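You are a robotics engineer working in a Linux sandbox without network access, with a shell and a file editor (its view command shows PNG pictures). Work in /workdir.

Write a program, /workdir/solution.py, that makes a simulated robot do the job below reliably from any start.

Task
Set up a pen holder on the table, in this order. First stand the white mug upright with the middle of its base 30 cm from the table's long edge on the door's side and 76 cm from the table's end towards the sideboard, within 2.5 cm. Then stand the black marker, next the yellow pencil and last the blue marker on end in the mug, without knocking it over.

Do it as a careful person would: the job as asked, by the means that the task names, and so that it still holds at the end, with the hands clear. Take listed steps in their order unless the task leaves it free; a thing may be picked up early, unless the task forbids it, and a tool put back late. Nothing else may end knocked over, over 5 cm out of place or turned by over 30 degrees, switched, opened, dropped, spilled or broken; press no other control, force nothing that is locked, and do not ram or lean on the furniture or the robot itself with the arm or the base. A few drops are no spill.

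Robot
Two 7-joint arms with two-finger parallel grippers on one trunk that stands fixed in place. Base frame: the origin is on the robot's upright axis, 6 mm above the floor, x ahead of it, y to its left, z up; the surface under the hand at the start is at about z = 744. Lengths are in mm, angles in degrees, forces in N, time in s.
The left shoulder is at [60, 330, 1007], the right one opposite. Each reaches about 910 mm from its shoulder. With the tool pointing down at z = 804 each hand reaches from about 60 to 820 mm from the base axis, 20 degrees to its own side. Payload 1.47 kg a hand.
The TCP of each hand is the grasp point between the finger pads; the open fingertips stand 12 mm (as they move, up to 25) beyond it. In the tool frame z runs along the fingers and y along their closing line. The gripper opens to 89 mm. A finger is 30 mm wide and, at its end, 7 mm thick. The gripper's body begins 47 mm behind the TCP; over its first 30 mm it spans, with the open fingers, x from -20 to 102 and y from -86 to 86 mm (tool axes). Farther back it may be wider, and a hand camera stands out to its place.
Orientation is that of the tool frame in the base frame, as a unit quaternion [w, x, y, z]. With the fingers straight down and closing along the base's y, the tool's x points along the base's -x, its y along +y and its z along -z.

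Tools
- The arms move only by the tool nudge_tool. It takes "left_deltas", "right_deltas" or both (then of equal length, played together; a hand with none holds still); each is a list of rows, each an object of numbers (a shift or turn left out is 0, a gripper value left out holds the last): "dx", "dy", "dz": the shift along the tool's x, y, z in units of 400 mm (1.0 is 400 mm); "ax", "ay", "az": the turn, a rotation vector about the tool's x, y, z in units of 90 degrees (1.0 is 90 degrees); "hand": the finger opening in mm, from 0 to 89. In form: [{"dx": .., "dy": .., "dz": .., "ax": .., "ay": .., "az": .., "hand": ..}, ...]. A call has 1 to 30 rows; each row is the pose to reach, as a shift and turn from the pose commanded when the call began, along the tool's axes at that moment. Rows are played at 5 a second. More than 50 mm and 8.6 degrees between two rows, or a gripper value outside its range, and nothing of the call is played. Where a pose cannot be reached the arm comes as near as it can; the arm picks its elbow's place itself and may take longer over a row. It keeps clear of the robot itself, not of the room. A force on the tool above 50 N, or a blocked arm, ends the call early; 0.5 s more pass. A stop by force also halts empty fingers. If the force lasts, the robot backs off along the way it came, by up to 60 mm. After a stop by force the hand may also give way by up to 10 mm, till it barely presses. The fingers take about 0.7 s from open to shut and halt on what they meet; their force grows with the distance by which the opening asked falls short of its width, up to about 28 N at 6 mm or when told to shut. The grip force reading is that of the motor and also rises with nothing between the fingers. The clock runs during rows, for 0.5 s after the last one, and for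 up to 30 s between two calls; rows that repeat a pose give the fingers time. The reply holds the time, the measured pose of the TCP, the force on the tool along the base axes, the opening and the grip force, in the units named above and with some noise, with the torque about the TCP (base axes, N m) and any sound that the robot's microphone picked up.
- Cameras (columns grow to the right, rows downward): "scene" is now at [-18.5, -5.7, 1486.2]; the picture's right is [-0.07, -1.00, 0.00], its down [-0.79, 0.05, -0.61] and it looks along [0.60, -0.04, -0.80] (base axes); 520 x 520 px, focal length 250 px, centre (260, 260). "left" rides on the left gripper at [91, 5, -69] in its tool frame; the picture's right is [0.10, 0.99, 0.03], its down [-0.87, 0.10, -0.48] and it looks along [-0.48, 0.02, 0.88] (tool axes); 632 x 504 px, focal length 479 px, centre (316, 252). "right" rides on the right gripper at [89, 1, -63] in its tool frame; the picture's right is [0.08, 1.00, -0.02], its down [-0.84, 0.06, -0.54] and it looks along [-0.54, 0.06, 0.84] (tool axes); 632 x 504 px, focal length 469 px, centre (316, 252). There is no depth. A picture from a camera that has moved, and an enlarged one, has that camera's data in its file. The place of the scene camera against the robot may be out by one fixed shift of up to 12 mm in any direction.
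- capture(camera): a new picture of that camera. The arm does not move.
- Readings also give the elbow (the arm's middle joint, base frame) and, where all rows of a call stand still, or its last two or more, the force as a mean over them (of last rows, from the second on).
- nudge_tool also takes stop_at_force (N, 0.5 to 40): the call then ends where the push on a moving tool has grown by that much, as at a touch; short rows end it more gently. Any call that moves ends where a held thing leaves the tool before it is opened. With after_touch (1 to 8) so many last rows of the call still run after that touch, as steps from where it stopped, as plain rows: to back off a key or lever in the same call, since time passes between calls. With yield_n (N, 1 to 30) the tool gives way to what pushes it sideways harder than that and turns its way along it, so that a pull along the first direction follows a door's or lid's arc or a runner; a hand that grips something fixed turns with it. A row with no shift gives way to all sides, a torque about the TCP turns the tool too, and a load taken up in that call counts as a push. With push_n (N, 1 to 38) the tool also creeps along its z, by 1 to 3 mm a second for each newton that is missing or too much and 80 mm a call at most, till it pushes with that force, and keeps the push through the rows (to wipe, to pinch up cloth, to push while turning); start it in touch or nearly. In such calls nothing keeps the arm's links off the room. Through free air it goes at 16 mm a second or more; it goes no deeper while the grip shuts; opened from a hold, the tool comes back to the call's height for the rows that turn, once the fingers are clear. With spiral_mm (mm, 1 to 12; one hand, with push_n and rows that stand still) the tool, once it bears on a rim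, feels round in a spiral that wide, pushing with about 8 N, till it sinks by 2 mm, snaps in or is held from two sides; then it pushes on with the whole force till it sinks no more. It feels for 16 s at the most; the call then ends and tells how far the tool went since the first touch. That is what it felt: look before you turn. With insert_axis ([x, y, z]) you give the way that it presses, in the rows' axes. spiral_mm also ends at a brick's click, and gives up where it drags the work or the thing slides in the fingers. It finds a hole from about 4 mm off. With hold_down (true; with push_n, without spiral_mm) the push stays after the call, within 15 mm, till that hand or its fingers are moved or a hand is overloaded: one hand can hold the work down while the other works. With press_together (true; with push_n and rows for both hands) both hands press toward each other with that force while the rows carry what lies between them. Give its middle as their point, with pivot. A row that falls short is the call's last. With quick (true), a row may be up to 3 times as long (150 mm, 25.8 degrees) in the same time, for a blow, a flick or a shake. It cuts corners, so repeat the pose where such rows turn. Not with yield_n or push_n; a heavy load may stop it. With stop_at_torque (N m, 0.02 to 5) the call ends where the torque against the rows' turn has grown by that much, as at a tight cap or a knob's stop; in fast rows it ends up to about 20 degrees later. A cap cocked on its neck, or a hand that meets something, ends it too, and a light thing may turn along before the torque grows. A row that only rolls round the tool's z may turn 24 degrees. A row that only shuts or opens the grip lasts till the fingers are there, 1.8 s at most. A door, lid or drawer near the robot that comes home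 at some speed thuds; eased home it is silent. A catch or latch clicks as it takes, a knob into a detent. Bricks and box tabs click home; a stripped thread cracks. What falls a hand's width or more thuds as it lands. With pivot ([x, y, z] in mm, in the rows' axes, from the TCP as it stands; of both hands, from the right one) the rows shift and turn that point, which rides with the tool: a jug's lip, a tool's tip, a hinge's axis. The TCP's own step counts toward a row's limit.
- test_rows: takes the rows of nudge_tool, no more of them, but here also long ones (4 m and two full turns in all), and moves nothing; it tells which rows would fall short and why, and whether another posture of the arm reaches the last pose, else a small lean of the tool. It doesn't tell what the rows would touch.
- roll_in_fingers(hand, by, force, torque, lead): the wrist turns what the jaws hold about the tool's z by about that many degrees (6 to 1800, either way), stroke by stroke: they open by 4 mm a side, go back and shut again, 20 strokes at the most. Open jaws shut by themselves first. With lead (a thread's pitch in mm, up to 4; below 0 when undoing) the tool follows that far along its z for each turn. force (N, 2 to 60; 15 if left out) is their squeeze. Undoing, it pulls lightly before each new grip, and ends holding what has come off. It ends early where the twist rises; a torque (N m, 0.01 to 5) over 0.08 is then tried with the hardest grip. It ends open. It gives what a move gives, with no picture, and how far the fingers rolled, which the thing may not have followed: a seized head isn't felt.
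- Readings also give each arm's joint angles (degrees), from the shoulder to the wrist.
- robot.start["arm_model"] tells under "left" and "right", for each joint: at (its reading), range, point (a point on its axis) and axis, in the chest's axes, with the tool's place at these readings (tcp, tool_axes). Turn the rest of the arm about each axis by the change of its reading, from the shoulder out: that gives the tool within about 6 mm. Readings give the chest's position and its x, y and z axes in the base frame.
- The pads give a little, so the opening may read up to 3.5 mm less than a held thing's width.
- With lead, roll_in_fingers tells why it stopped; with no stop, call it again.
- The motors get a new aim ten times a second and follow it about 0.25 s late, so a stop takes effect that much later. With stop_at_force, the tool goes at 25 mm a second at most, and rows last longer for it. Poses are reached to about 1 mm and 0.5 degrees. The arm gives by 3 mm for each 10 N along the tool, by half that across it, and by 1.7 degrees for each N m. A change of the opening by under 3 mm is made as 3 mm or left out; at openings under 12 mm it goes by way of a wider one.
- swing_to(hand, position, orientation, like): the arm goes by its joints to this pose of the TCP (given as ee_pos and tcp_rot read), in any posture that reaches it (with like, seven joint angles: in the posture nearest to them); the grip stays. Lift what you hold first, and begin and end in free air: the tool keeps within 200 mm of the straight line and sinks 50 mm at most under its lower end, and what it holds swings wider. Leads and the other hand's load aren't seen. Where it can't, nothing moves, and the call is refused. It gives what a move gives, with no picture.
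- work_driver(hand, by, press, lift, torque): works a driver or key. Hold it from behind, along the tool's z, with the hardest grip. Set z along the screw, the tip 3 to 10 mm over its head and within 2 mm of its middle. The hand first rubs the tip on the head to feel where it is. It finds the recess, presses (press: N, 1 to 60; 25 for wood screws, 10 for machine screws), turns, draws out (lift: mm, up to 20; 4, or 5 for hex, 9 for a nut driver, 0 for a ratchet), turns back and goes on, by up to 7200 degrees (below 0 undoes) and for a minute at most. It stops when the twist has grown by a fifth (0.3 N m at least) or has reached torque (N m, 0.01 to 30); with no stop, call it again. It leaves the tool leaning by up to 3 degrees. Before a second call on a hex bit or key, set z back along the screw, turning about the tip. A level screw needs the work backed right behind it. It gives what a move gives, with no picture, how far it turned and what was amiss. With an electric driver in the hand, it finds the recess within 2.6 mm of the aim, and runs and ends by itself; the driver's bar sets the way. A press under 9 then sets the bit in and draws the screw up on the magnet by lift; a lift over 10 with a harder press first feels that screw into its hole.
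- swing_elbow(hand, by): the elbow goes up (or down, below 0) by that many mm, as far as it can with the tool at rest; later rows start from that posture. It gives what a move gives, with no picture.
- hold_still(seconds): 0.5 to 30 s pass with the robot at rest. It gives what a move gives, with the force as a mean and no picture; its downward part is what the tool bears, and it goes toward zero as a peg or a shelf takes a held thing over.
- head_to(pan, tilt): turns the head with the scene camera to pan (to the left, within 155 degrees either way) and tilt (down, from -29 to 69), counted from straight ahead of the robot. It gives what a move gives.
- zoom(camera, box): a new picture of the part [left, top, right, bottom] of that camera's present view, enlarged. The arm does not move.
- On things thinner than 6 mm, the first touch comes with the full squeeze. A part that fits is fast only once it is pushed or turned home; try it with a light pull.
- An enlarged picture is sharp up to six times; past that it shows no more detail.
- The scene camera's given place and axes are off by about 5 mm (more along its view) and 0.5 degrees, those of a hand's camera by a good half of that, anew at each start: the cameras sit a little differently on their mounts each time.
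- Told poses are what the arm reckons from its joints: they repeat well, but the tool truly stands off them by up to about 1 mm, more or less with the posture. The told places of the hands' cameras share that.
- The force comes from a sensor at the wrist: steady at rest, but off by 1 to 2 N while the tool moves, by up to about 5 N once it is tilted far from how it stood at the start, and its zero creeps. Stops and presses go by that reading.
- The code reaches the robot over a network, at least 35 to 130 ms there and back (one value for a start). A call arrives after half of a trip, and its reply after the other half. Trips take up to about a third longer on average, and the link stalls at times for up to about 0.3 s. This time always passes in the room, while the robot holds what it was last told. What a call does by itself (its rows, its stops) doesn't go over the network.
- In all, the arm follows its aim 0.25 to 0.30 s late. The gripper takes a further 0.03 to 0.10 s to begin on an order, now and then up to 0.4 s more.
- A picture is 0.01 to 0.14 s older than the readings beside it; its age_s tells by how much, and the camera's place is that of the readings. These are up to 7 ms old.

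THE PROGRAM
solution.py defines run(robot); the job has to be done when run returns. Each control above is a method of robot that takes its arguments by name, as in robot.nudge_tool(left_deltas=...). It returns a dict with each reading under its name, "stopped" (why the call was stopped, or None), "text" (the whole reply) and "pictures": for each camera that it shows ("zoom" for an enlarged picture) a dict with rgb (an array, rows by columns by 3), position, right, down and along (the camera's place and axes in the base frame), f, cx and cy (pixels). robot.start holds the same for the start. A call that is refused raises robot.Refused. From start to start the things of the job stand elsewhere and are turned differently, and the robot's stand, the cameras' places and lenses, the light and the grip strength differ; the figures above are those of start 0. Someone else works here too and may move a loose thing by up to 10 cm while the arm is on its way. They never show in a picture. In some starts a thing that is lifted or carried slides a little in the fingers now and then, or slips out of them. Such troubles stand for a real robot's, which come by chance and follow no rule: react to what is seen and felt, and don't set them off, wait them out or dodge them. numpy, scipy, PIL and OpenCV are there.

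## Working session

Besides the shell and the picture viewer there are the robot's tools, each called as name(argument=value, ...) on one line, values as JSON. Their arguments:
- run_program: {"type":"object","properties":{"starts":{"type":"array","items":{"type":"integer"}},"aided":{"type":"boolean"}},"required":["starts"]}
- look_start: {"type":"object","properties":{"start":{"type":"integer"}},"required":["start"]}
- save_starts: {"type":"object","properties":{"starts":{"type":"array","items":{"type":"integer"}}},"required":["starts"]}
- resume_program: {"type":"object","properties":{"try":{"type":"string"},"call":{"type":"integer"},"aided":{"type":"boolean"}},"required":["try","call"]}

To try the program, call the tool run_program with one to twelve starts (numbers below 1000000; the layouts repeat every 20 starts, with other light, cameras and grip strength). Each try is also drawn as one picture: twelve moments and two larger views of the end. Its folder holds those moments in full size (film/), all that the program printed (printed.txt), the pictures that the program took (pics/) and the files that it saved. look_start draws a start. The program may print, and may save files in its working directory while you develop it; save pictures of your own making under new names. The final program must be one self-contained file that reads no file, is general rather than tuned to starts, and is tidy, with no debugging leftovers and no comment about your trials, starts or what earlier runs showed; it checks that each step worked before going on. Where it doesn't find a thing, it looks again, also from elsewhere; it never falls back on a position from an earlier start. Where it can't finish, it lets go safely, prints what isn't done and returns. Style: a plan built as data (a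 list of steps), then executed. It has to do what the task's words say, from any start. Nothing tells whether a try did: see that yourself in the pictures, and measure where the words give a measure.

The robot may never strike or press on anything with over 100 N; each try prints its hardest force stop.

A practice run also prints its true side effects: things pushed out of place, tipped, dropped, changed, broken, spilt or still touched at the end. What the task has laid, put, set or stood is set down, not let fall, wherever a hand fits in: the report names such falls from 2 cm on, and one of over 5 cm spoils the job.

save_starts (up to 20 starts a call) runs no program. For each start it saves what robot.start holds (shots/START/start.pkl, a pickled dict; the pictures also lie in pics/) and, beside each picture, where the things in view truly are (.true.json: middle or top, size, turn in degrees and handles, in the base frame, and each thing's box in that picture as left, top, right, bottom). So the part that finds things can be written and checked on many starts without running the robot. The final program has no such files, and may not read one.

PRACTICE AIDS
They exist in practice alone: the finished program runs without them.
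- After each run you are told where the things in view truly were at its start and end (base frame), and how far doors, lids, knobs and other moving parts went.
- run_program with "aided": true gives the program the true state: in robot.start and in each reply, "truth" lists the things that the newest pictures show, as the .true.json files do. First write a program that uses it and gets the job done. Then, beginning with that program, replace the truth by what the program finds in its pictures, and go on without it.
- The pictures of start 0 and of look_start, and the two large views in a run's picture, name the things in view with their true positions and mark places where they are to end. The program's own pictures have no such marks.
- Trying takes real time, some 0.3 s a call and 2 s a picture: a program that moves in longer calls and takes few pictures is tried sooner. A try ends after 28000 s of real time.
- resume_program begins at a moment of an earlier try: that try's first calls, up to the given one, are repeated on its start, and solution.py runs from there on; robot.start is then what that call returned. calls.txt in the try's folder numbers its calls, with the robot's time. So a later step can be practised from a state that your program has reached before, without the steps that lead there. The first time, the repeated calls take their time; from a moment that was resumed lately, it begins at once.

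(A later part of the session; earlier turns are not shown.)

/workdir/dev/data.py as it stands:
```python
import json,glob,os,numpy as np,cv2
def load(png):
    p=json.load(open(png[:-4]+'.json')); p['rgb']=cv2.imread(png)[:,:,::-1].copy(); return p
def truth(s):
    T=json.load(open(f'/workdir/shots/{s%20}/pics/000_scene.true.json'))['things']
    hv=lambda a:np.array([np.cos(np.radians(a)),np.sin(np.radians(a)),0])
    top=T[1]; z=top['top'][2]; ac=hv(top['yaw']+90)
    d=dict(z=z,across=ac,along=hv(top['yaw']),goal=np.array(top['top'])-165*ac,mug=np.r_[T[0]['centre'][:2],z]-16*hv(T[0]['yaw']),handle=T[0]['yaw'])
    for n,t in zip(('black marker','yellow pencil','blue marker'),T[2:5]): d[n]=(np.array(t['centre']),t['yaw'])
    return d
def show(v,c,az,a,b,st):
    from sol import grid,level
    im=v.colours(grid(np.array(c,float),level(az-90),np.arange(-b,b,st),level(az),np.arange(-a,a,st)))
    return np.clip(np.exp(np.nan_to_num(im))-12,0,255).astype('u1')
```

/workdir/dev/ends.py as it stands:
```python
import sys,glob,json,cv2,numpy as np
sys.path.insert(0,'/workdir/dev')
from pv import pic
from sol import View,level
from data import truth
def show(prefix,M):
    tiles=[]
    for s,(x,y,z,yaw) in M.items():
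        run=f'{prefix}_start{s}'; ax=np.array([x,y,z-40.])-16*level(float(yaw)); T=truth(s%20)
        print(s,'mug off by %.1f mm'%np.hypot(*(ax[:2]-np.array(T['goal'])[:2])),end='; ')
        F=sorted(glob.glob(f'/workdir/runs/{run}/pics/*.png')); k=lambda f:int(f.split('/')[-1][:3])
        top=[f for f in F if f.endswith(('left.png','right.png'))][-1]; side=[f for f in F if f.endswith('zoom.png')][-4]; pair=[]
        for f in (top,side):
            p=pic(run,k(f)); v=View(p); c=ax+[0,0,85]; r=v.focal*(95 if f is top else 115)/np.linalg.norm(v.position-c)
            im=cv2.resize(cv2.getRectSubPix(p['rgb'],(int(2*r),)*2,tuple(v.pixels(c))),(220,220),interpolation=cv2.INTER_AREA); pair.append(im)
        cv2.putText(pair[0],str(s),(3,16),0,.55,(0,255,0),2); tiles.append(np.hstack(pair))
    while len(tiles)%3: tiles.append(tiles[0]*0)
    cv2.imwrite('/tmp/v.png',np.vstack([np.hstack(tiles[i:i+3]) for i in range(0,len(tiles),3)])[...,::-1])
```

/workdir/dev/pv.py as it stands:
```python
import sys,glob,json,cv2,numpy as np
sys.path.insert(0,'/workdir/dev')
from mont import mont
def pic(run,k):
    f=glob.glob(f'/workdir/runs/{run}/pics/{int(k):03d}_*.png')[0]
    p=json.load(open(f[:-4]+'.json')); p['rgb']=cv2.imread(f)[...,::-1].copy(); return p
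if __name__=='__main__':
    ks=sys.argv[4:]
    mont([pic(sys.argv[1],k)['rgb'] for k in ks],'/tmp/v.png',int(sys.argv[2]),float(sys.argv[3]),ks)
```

run_program(starts=[80,81,82,83,84,85,86,87,88,89])

```text
start 80: the program ran to its end; ended at 392 s after 242 calls; force stops 0; side effects: none; picture: runs/031_start80/film.png
truly, at the start (base frame, mm): enamel mug middle [486.0, -273.0, 784.0], turned -11.0 degrees; table top top [807.0, -67.0, 744.0], turned -92.0 degrees; marker pen middle [429.0, 256.0, 753.0], turned -33.0 degrees; pencil middle [486.0, -23.0, 748.0], turned 0.0 degrees; marker pen middle [363.0, -284.0, 753.0], turned -100.0 degrees; lighter gas slide middle [646.0, -390.0, 767.0], slid to 0.1 (shut 0.0, open 12.0)
truly, at the end (base frame, mm): enamel mug middle [656.0, -62.0, 784.0], turned -12.0 degrees; marker pen middle [671.0, -60.0, 816.0], turned 1.0 degrees; pencil middle [606.0, -59.0, 834.0], turned -179.0 degrees; marker pen middle [628.0, -83.0, 816.0], turned -120.0 degrees; ruler middle [413.0, -566.0, 746.0], turned -72.0 degrees; lid middle [625.0, -770.0, 954.0], turned -55.0 degrees; water bottle middle [625.0, -770.0, 851.0], turned -55.0 degrees
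truly, parts that move: lighter gas slide slides from 0 (shut) to 12 (open) mm: 0.1 at the start, 0.1 to 0.1 on the way, 0.1 at the end; lighter trigger slides from 0 (shut) to 8 (open) mm: -0 at the start, -0 to -0 on the way, -0 at the end; dial turns from 0 (shut) to 355 (open) degrees: 0 at the start, 0 to 0 on the way, 0 at the end; red strip turns from 0 (shut) to -41 (open) degrees: -0.2 at the start, -0.2 to -0.2 on the way, -0.2 at the end; red strip turns from 0 (shut) to -41 (open) degrees: -0.2 at the start, -0.2 to -0.2 on the way, -0.2 at the end; red strip turns from 0 (shut) to -41 (open) degrees: -0.2 at the start, -0.2 to -0.2 on the way, -0.2 at the end; red strip turns from 0 (shut) to -41 (open) degrees: -0.2 at the start, -0.2 to -0.2 on the way, -0.2 at the end; red strip turns from 0 (shut) to -41 (open) degrees: -0.3 at the start, -0.3 to -0.3 on the way, -0.3 at the end
The pen holder is set up.

start 81: the program ran to its end; ended at 406 s after 244 calls; force stops 0; side effects: none; picture: runs/031_start81/film.png
truly, at the start (base frame, mm): enamel mug middle [584.0, -281.0, 787.0], turned 8.0 degrees; table top top [857.0, -147.0, 747.0], turned -97.0 degrees; marker pen middle [477.0, 144.0, 756.0], turned 83.0 degrees; pencil middle [621.0, 145.0, 751.0], turned 25.0 degrees; marker pen middle [556.0, -24.0, 756.0], turned 171.0 degrees
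truly, at the end (base frame, mm): enamel mug middle [713.0, -125.0, 787.0], turned -1.0 degrees; marker pen middle [725.0, -126.0, 819.0], turned 3.0 degrees; pencil middle [663.0, -127.0, 837.0], turned 179.0 degrees; marker pen middle [683.0, -100.0, 818.0], turned 115.0 degrees; ruler middle [465.0, -604.0, 748.0], turned -97.0 degrees; lid middle [655.0, -828.0, 957.0], turned -87.0 degrees
truly, parts that move: lighter trigger slides from 0 (shut) to 8 (open) mm: -0 at the start, -0 to -0 on the way, -0 at the end; lighter gas slide slides from 0 (shut) to 12 (open) mm: 0.1 at the start, 0.1 to 0.1 on the way, 0.1 at the end; dial turns from 0 (shut) to 355 (open) degrees: 0 at the start, 0 to 0 on the way, 0 at the end; red strip turns from 0 (shut) to -41 (open) degrees: 0.7 at the start, 0 to 0.7 on the way, 0.7 at the end; red strip turns from 0 (shut) to -41 (open) degrees: 0.7 at the start, 0.7 to 0.7 on the way, 0.7 at the end; red strip turns from 0 (shut) to -41 (open) degrees: -0 at the start, -0 to -0 on the way, -0 at the end; red strip turns from 0 (shut) to -41 (open) degrees: 0 at the start, 0 to 0 on the way, 0 at the end; red strip turns from 0 (shut) to -41 (open) degrees: 1.1 at the start, 1.1 to 1.1 on the way, 1.1 at the end
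Setback: the yellow pencil has slipped out of the fingers.
The pen holder is set up.

start 82: the program ran to its end; ended at 390 s after 245 calls; force stops 0; side effects: none; picture: runs/031_start82/film.png
truly, at the start (base frame, mm): enamel mug middle [632.0, -215.0, 793.0], turned 9.0 degrees; table top top [885.0, 16.0, 754.0], turned -87.0 degrees; marker pen middle [525.0, 35.0, 763.0], turned 118.0 degrees; pencil middle [793.0, 251.0, 757.0], turned -175.0 degrees; marker pen middle [486.0, -173.0, 763.0], turned -36.0 degrees
truly, at the end (base frame, mm): enamel mug middle [732.0, 2.0, 793.0], turned 9.0 degrees; marker pen middle [740.0, 13.0, 825.0], turned 35.0 degrees; pencil middle [681.0, -1.0, 843.0], turned 177.0 degrees; marker pen middle [703.0, -24.0, 824.0], turned 66.0 degrees; ruler middle [565.0, -541.0, 755.0], turned -90.0 degrees
truly, parts that move: dial turns from 0 (shut) to 355 (open) degrees: 0 at the start, 0 to 0 on the way, 0 at the end; lighter trigger slides from 0 (shut) to 8 (open) mm: -0 at the start, -0 to -0 on the way, -0 at the end; lighter gas slide slides from 0 (shut) to 12 (open) mm: 0.1 at the start, 0.1 to 0.1 on the way, 0.1 at the end; B-marked fuel tab turns from 0 (shut) to 100 (open) degrees: 0 at the start, 0 to 0 on the way, 0 at the end; red strip turns from 0 (shut) to -41 (open) degrees: -0.2 at the start, -0.2 to -0.2 on the way, -0.2 at the end; red strip turns from 0 (shut) to -41 (open) degrees: 0.2 at the start, 0.2 to 0.2 on the way, 0.2 at the end; red strip turns from 0 (shut) to -41 (open) degrees: -0.2 at the start, -0.2 to -0.2 on the way, -0.2 at the end; red strip turns from 0 (shut) to -41 (open) degrees: 0.2 at the start, 0.2 to 0.2 on the way, 0.2 at the end
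Setback: the blue marker has slipped out of the fingers.
The pen holder is set up.

start 83: the program ran to its end; ended at 338 s after 212 calls; force stops 0; side effects: none; picture: runs/031_start83/film.png
truly, at the start (base frame, mm): enamel mug middle [415.0, -98.0, 796.0], turned -8.0 degrees; table top top [814.0, -24.0, 756.0], turned -92.0 degrees; marker pen middle [615.0, 155.0, 766.0], turned 1.0 degrees; pencil middle [479.0, 220.0, 760.0], turned 166.0 degrees; marker pen middle [516.0, 40.0, 766.0], turned -45.0 degrees; long gas lighter middle [593.0, -397.0, 767.0], turned -105.0 degrees; lighter gas slide middle [616.0, -375.0, 780.0], slid to 0.1 (shut 0.0, open 12.0); lighter trigger middle [597.0, -376.0, 766.0], slid to -0.0 (shut 0.0, open 8.0); dial middle [771.0, -168.0, 804.0], turned to 0.0 degrees (shut 0.0, open 355.0); kitchen timer middle [771.0, -168.0, 774.0], turned -119.0 degrees; ruler middle [464.0, -514.0, 758.0], turned -92.0 degrees
truly, at the end (base frame, mm): enamel mug middle [665.0, -19.0, 796.0], turned -15.0 degrees; table top top [814.0, -24.0, 756.0], turned -92.0 degrees; marker pen middle [677.0, -14.0, 828.0], turned 178.0 degrees; pencil middle [615.0, -15.0, 846.0], turned -178.0 degrees; marker pen middle [636.0, -40.0, 828.0], turned 75.0 degrees; ruler middle [464.0, -514.0, 758.0], turned -92.0 degrees; lid middle [673.0, -721.0, 966.0], turned -82.0 degrees; safety goggles middle [648.0, 638.0, 796.0], turned -75.0 degrees
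truly, parts that move: lighter gas slide slides from 0 (shut) to 12 (open) mm: 0.1 at the start, 0.1 to 0.1 on the way, 0.1 at the end; lighter trigger slides from 0 (shut) to 8 (open) mm: -0 at the start, -0 to -0 on the way, -0 at the end; dial turns from 0 (shut) to 355 (open) degrees: 0 at the start, 0 to 0 on the way, 0 at the end; kitchen scale tare button slides from 0 (shut) to 2 (open) mm: -0 at the start, -0 to -0 on the way, -0 at the end; red strip turns from 0 (shut) to -41 (open) degrees: -0.2 at the start, -0.2 to -0.2 on the way, -0.2 at the end; red strip turns from 0 (shut) to -41 (open) degrees: -0.2 at the start, -0.2 to -0.2 on the way, -0.2 at the end; red strip turns from 0 (shut) to -41 (open) degrees: -0.2 at the start, -0.2 to -0.2 on the way, -0.2 at the end; red strip turns from 0 (shut) to -41 (open) degrees: -0.2 at the start, -0.2 to -0.2 on the way, -0.2 at the end
The pen holder is set up.

start 84: the program ran to its end; ended at 409 s after 265 calls; force stops 0; side effects: none; picture: runs/031_start84/film.png
truly, at the start (base frame, mm): enamel mug middle [478.0, -205.0, 787.0], turned 21.0 degrees; table top top [865.0, 128.0, 747.0], turned -84.0 degrees; marker pen middle [486.0, 461.0, 756.0], turned 21.0 degrees; pencil middle [613.0, 440.0, 751.0], turned -77.0 degrees; marker pen middle [505.0, 105.0, 756.0], turned -5.0 degrees
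truly, at the end (base frame, mm): enamel mug middle [718.0, 108.0, 787.0], turned 7.0 degrees; table top top [865.0, 128.0, 747.0], turned -84.0 degrees; marker pen middle [729.0, 93.0, 819.0], turned 156.0 degrees; pencil middle [667.0, 105.0, 837.0], turned 177.0 degrees; marker pen middle [704.0, 135.0, 819.0], turned -91.0 degrees; safety goggles middle [631.0, 721.0, 785.0], turned -55.0 degrees
truly, parts that move: dial turns from 0 (shut) to 355 (open) degrees: 0 at the start, 0 to 0 on the way, 0 at the end; lighter gas slide slides from 0 (shut) to 12 (open) mm: 0.1 at the start, 0.1 to 0.1 on the way, 0.1 at the end; lighter trigger slides from 0 (shut) to 8 (open) mm: -0 at the start, -0 to -0 on the way, -0 at the end; red strip turns from 0 (shut) to -41 (open) degrees: -0.3 at the start, -0.3 to -0.3 on the way, -0.3 at the end; red strip turns from 0 (shut) to -41 (open) degrees: -0.2 at the start, -0.2 to -0.2 on the way, -0.2 at the end; red strip turns from 0 (shut) to -41 (open) degrees: 0.2 at the start, 0.2 to 0.2 on the way, 0.2 at the end; red strip turns from 0 (shut) to -41 (open) degrees: -0.2 at the start, -0.2 to -0.2 on the way, -0.2 at the end; red strip turns from 0 (shut) to -41 (open) degrees: -0.2 at the start, -0.2 to -0.2 on the way, -0.2 at the end
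Setback: the mug has slipped out of the fingers.
Setback: the fingers did not get hold of the yellow pencil.
The pen holder is set up.

start 85: the program ran to its end; ended at 427 s after 268 calls; force stops 0; side effects: none; picture: runs/031_start85/film.png
truly, at the start (base frame, mm): enamel mug middle [565.0, -303.0, 793.0], turned -10.0 degrees; table top top [846.0, -138.0, 753.0], turned -96.0 degrees; marker pen middle [416.0, -63.0, 762.0], turned 76.0 degrees; pencil middle [598.0, 256.0, 757.0], turned 13.0 degrees; marker pen middle [446.0, -366.0, 762.0], turned -102.0 degrees; long gas lighter middle [594.0, -501.0, 763.0], turned -97.0 degrees; lighter gas slide middle [613.0, -476.0, 776.0], slid to 0.1 (shut 0.0, open 12.0); lighter trigger middle [595.0, -480.0, 763.0], slid to -0.0 (shut 0.0, open 8.0)
truly, at the end (base frame, mm): enamel mug middle [699.0, -124.0, 793.0], turned -16.0 degrees; table top top [846.0, -138.0, 753.0], turned -96.0 degrees; marker pen middle [708.0, -108.0, 825.0], turned 36.0 degrees; pencil middle [649.0, -121.0, 842.0], turned 177.0 degrees; marker pen middle [672.0, -146.0, 824.0], turned -109.0 degrees; ruler middle [489.0, -560.0, 754.0], turned -123.0 degrees; snuffer cup middle [578.0, -725.0, 801.0], turned -67.0 degrees; lid middle [649.0, -831.0, 963.0], turned -73.0 degrees
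truly, parts that move: lighter gas slide slides from 0 (shut) to 12 (open) mm: 0.1 at the start, 0.1 to 0.1 on the way, 0.1 at the end; lighter trigger slides from 0 (shut) to 8 (open) mm: -0 at the start, -0 to -0 on the way, -0 at the end; kitchen scale tare button slides from 0 (shut) to 2 (open) mm: -0 at the start, -0 to -0 on the way, -0 at the end; dial turns from 0 (shut) to 355 (open) degrees: 0 at the start, 0 to 0 on the way, 0 at the end; red strip turns from 0 (shut) to -41 (open) degrees: -0 at the start, -0 to -0 on the way, -0 at the end; red strip turns from 0 (shut) to -41 (open) degrees: 0 at the start, 0 to 0 on the way, 0 at the end; red strip turns from 0 (shut) to -41 (open) degrees: 0.7 at the start, 0.7 to 0.7 on the way, 0.7 at the end; red strip turns from 0 (shut) to -41 (open) degrees: 0.3 at the start, 0.3 to 0.3 on the way, 0.3 at the end
Setback: the yellow pencil is not to be seen under the hand.
The pen holder is set up.

start 86: the program ran to its end; ended at 354 s after 212 calls; force stops 0; side effects: none; picture: runs/031_start86/film.png
truly, at the start (base frame, mm): enamel mug middle [484.0, -226.0, 795.0], turned 23.0 degrees; table top top [823.0, 68.0, 755.0], turned -86.0 degrees; marker pen middle [554.0, 152.0, 764.0], turned -89.0 degrees; pencil middle [437.0, 79.0, 759.0], turned 146.0 degrees; marker pen middle [598.0, -181.0, 764.0], turned 101.0 degrees; lighter trigger middle [635.0, -321.0, 765.0], slid to -0.0 (shut 0.0, open 8.0); lighter gas slide middle [653.0, -325.0, 778.0], slid to 0.1 (shut 0.0, open 12.0); long gas lighter middle [626.0, -339.0, 765.0], turned -119.0 degrees; ruler middle [460.0, -472.0, 756.0], turned -86.0 degrees; dial middle [727.0, -87.0, 803.0], turned to 0.0 degrees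 (shut 0.0, open 355.0); kitchen timer middle [727.0, -87.0, 772.0], turned -89.0 degrees
truly, at the end (base frame, mm): enamel mug middle [676.0, 59.0, 795.0], turned 19.0 degrees; marker pen middle [691.0, 54.0, 826.0], turned -178.0 degrees; pencil middle [627.0, 54.0, 844.0], turned 180.0 degrees; marker pen middle [648.0, 79.0, 826.0], turned 120.0 degrees; ruler middle [460.0, -472.0, 756.0], turned -86.0 degrees; safety goggles middle [627.0, 696.0, 790.0], turned -71.0 degrees
truly, parts that move: lighter trigger slides from 0 (shut) to 8 (open) mm: -0 at the start, -0 to -0 on the way, -0 at the end; lighter gas slide slides from 0 (shut) to 12 (open) mm: 0.1 at the start, 0.1 to 0.1 on the way, 0.1 at the end; dial turns from 0 (shut) to 355 (open) degrees: 0 at the start, 0 to 0 on the way, 0 at the end; red strip turns from 0 (shut) to -40 (open) degrees: -0 at the start, -0 to -0 on the way, -0 at the end; red strip turns from 0 (shut) to -41 (open) degrees: -0.2 at the start, -0.2 to -0.2 on the way, -0.2 at the end; red strip turns from 0 (shut) to -41 (open) degrees: 0.2 at the start, 0.2 to 0.2 on the way, 0.2 at the end; red strip turns from 0 (shut) to -41 (open) degrees: -0.2 at the start, -0.2 to -0.2 on the way, -0.2 at the end; red strip turns from 0 (shut) to -41 (open) degrees: -0.2 at the start, -0.2 to -0.2 on the way, -0.2 at the end
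The pen holder is set up.

start 87: the program ran to its end; ended at 340 s after 211 calls; force stops 0; side effects: none; picture: runs/031_start87/film.png
truly, at the start (base frame, mm): enamel mug middle [448.0, -322.0, 784.0], turned 7.0 degrees; table top top [809.0, -39.0, 744.0], turned -90.0 degrees; marker pen middle [407.0, 240.0, 753.0], turned -12.0 degrees; pencil middle [539.0, 311.0, 747.0], turned -57.0 degrees; marker pen middle [445.0, -75.0, 753.0], turned 19.0 degrees
truly, at the end (base frame, mm): enamel mug middle [664.0, -37.0, 784.0], turned 4.0 degrees; marker pen middle [675.0, -40.0, 816.0], turned -179.0 degrees; pencil middle [613.0, -40.0, 833.0], turned -178.0 degrees; marker pen middle [637.0, -14.0, 815.0], turned -63.0 degrees; ruler middle [475.0, -539.0, 745.0], turned -90.0 degrees; safety goggles middle [622.0, 620.0, 778.0], turned -53.0 degrees; lid middle [690.0, -739.0, 954.0], turned -80.0 degrees
truly, parts that move: lighter trigger slides from 0 (shut) to 8 (open) mm: -0 at the start, -0 to -0 on the way, -0 at the end; lighter gas slide slides from 0 (shut) to 12 (open) mm: 0.1 at the start, 0.1 to 0.1 on the way, 0.1 at the end; dial turns from 0 (shut) to 355 (open) degrees: 0 at the start, 0 to 0 on the way, 0 at the end; red strip turns from 0 (shut) to -41 (open) degrees: -0.3 at the start, -0.3 to -0.3 on the way, -0.3 at the end; red strip turns from 0 (shut) to -41 (open) degrees: 0.1 at the start, 0.1 to 0.1 on the way, 0.1 at the end; red strip turns from 0 (shut) to -41 (open) degrees: -0.2 at the start, -0.2 to -0.2 on the way, -0.2 at the end; red strip turns from 0 (shut) to -40 (open) degrees: -0 at the start, -0 to -0 on the way, -0 at the end; red strip turns from 0 (shut) to -40 (open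) degrees: 0 at the start, 0 to 0 on the way, 0 at the end
The pen holder is set up.

start 88: the program ran to its end; ended at 334 s after 207 calls; force stops 0; side effects: none; picture: runs/031_start88/film.png
truly, at the start (base frame, mm): enamel mug middle [537.0, -170.0, 798.0], turned 22.0 degrees; table top top [827.0, 131.0, 758.0], turned -83.0 degrees; marker pen middle [609.0, 228.0, 767.0], turned 18.0 degrees; pencil middle [451.0, 486.0, 762.0], turned 167.0 degrees; marker pen middle [514.0, 40.0, 767.0], turned 98.0 degrees
truly, at the end (base frame, mm): enamel mug middle [680.0, 115.0, 798.0], turned 21.0 degrees; marker pen middle [695.0, 109.0, 830.0], turned 180.0 degrees; pencil middle [630.0, 109.0, 848.0], turned 180.0 degrees; marker pen middle [651.0, 134.0, 830.0], turned 118.0 degrees; safety goggles middle [573.0, 768.0, 797.0], turned -102.0 degrees; sanding block middle [604.0, 549.0, 773.0], turned -85.0 degrees
truly, parts that move: dial turns from 0 (shut) to 355 (open) degrees: 0 at the start, 0 to 0 on the way, 0 at the end; lighter gas slide slides from 0 (shut) to 12 (open) mm: 0.1 at the start, 0.1 to 0.1 on the way, 0.1 at the end; lighter trigger slides from 0 (shut) to 8 (open) mm: -0 at the start, -0 to -0 on the way, -0 at the end; red strip turns from 0 (shut) to -41 (open) degrees: 0.7 at the start, 0.7 to 0.7 on the way, 0.7 at the end; red strip turns from 0 (shut) to -41 (open) degrees: 0.3 at the start, 0.3 to 0.3 on the way, 0.3 at the end; red strip turns from 0 (shut) to -41 (open) degrees: 0.5 at the start, 0.5 to 0.5 on the way, 0.5 at the end; red strip turns from 0 (shut) to -41 (open) degrees: 0 at the start, 0 to 0 on the way, 0 at the end; red strip turns from 0 (shut) to -41 (open) degrees: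 0 at the start, 0 to 0 on the way, 0 at the end
The pen holder is set up.

start 89: the program ran to its end; ended at 353 s after 217 calls; force stops 0; side effects: none; picture: runs/031_start89/film.png
truly, at the start (base frame, mm): enamel mug middle [575.0, -255.0, 786.0], turned 8.0 degrees; table top top [869.0, -4.0, 746.0], turned -91.0 degrees; marker pen middle [546.0, 0.0, 756.0], turned 75.0 degrees; pencil middle [500.0, 237.0, 750.0], turned -104.0 degrees; marker pen middle [460.0, -182.0, 756.0], turned 119.0 degrees
truly, at the end (base frame, mm): enamel mug middle [723.0, 1.0, 786.0], turned 2.0 degrees; table top top [869.0, -4.0, 746.0], turned -91.0 degrees; marker pen middle [735.0, -1.0, 818.0], turned 0.0 degrees; pencil middle [672.0, 0.0, 836.0], turned 171.0 degrees; marker pen middle [693.0, 24.0, 818.0], turned 119.0 degrees; ruler middle [562.0, -496.0, 748.0], turned -100.0 degrees; lid middle [701.0, -715.0, 956.0], turned -100.0 degrees
truly, parts that move: dial turns from 0 (shut) to 355 (open) degrees: 0 at the start, 0 to 0 on the way, 0 at the end; lighter trigger slides from 0 (shut) to 8 (open) mm: -0 at the start, -0 to -0 on the way, -0 at the end; lighter gas slide slides from 0 (shut) to 12 (open) mm: 0.1 at the start, 0.1 to 0.1 on the way, 0.1 at the end; red strip turns from 0 (shut) to -41 (open) degrees: -0.2 at the start, -0.2 to -0.2 on the way, -0.2 at the end; red strip turns from 0 (shut) to -41 (open) degrees: -0.2 at the start, -0.2 to -0.2 on the way, -0.2 at the end; red strip turns from 0 (shut) to -41 (open) degrees: -0.2 at the start, -0.2 to -0.2 on the way, -0.2 at the end; B-marked fuel tab turns from 0 (shut) to 100 (open) degrees: 0 at the start, 0 to 0 on the way, 0 at the end; red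 strip turns from 0 (shut) to -41 (open) degrees: -0.3 at the start, -0.3 to -0.3 on the way, -0.3 at the end
The pen holder is set up.
```

```bash
cd /workdir && python - <<'E'
import sys; sys.path.insert(0,'dev')
from ends import show
show('031',{80:(656,-62,784,-12),81:(713,-125,787,-1),82:(732,2,793,9),83:(665,-19,796,-15),84:(718,108,787,7),85:(699,-124,793,-16),86:(676,59,795,19),87:(664,-37,784,4),88:(680,115,798,21),89:(723,1,786,2)})
E
echo; cmp solution.py dev/good_031.py && echo same; grep -n -E 'open\(|pickle|DEBUG|truth|import ' solution.py; grep -n '#' solution.py | grep -v -- '-----'
```

```text
80 mug off by 3.1 mm; 81 mug off by 4.9 mm; 82 mug off by 8.8 mm; 83 mug off by 3.4 mm; 84 mug off by 4.9 mm; 85 mug off by 2.1 mm; 86 mug off by 3.7 mm; 87 mug off by 4.1 mm; 88 mug off by 2.4 mm; 89 mug off by 3.4 mm; 
same
6:import copy
7:from collections import Counter
8:from contextlib import contextmanager
9:from dataclasses import dataclass
10:from functools import partial
11:from itertools import chain, product
12:from typing import Callable
14:import cv2
15:import numpy as np
16:from scipy import ndimage
17:from scipy.spatial.transform import Rotation
126:# Weights on the logarithms of red, green and blue. Differences of these between two spots
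127:# hardly depend on the exposure or on the colour of the light.
366:            # It looks like a bar that points away from the camera, and may be foreshortened.
471:    # What stands out of the mug tells more than what is in its shade.
530:# The gripper's shape as balls (x, y, z, radius) in the tool's frame; a finger's y counts from its pad.
574:        # The elbow stays a little bent, and the wrist does not fold the camera onto the forearm.
863:        self.lying = {}  # the poses of the pens on the table
864:        self.standing = {}  # the feet and tops of the pens in the mug, counted from its base
1168:# The centre of the rounded fingertip corner that is lowest in a slanted grip, and its radius.
1350:    # A pen that has swung in the fingers lands on its foot, and is then turned flat about that.
1365:# A mug that is pinched at its rim hangs a little askew, with its base this far towards the pinch.
```

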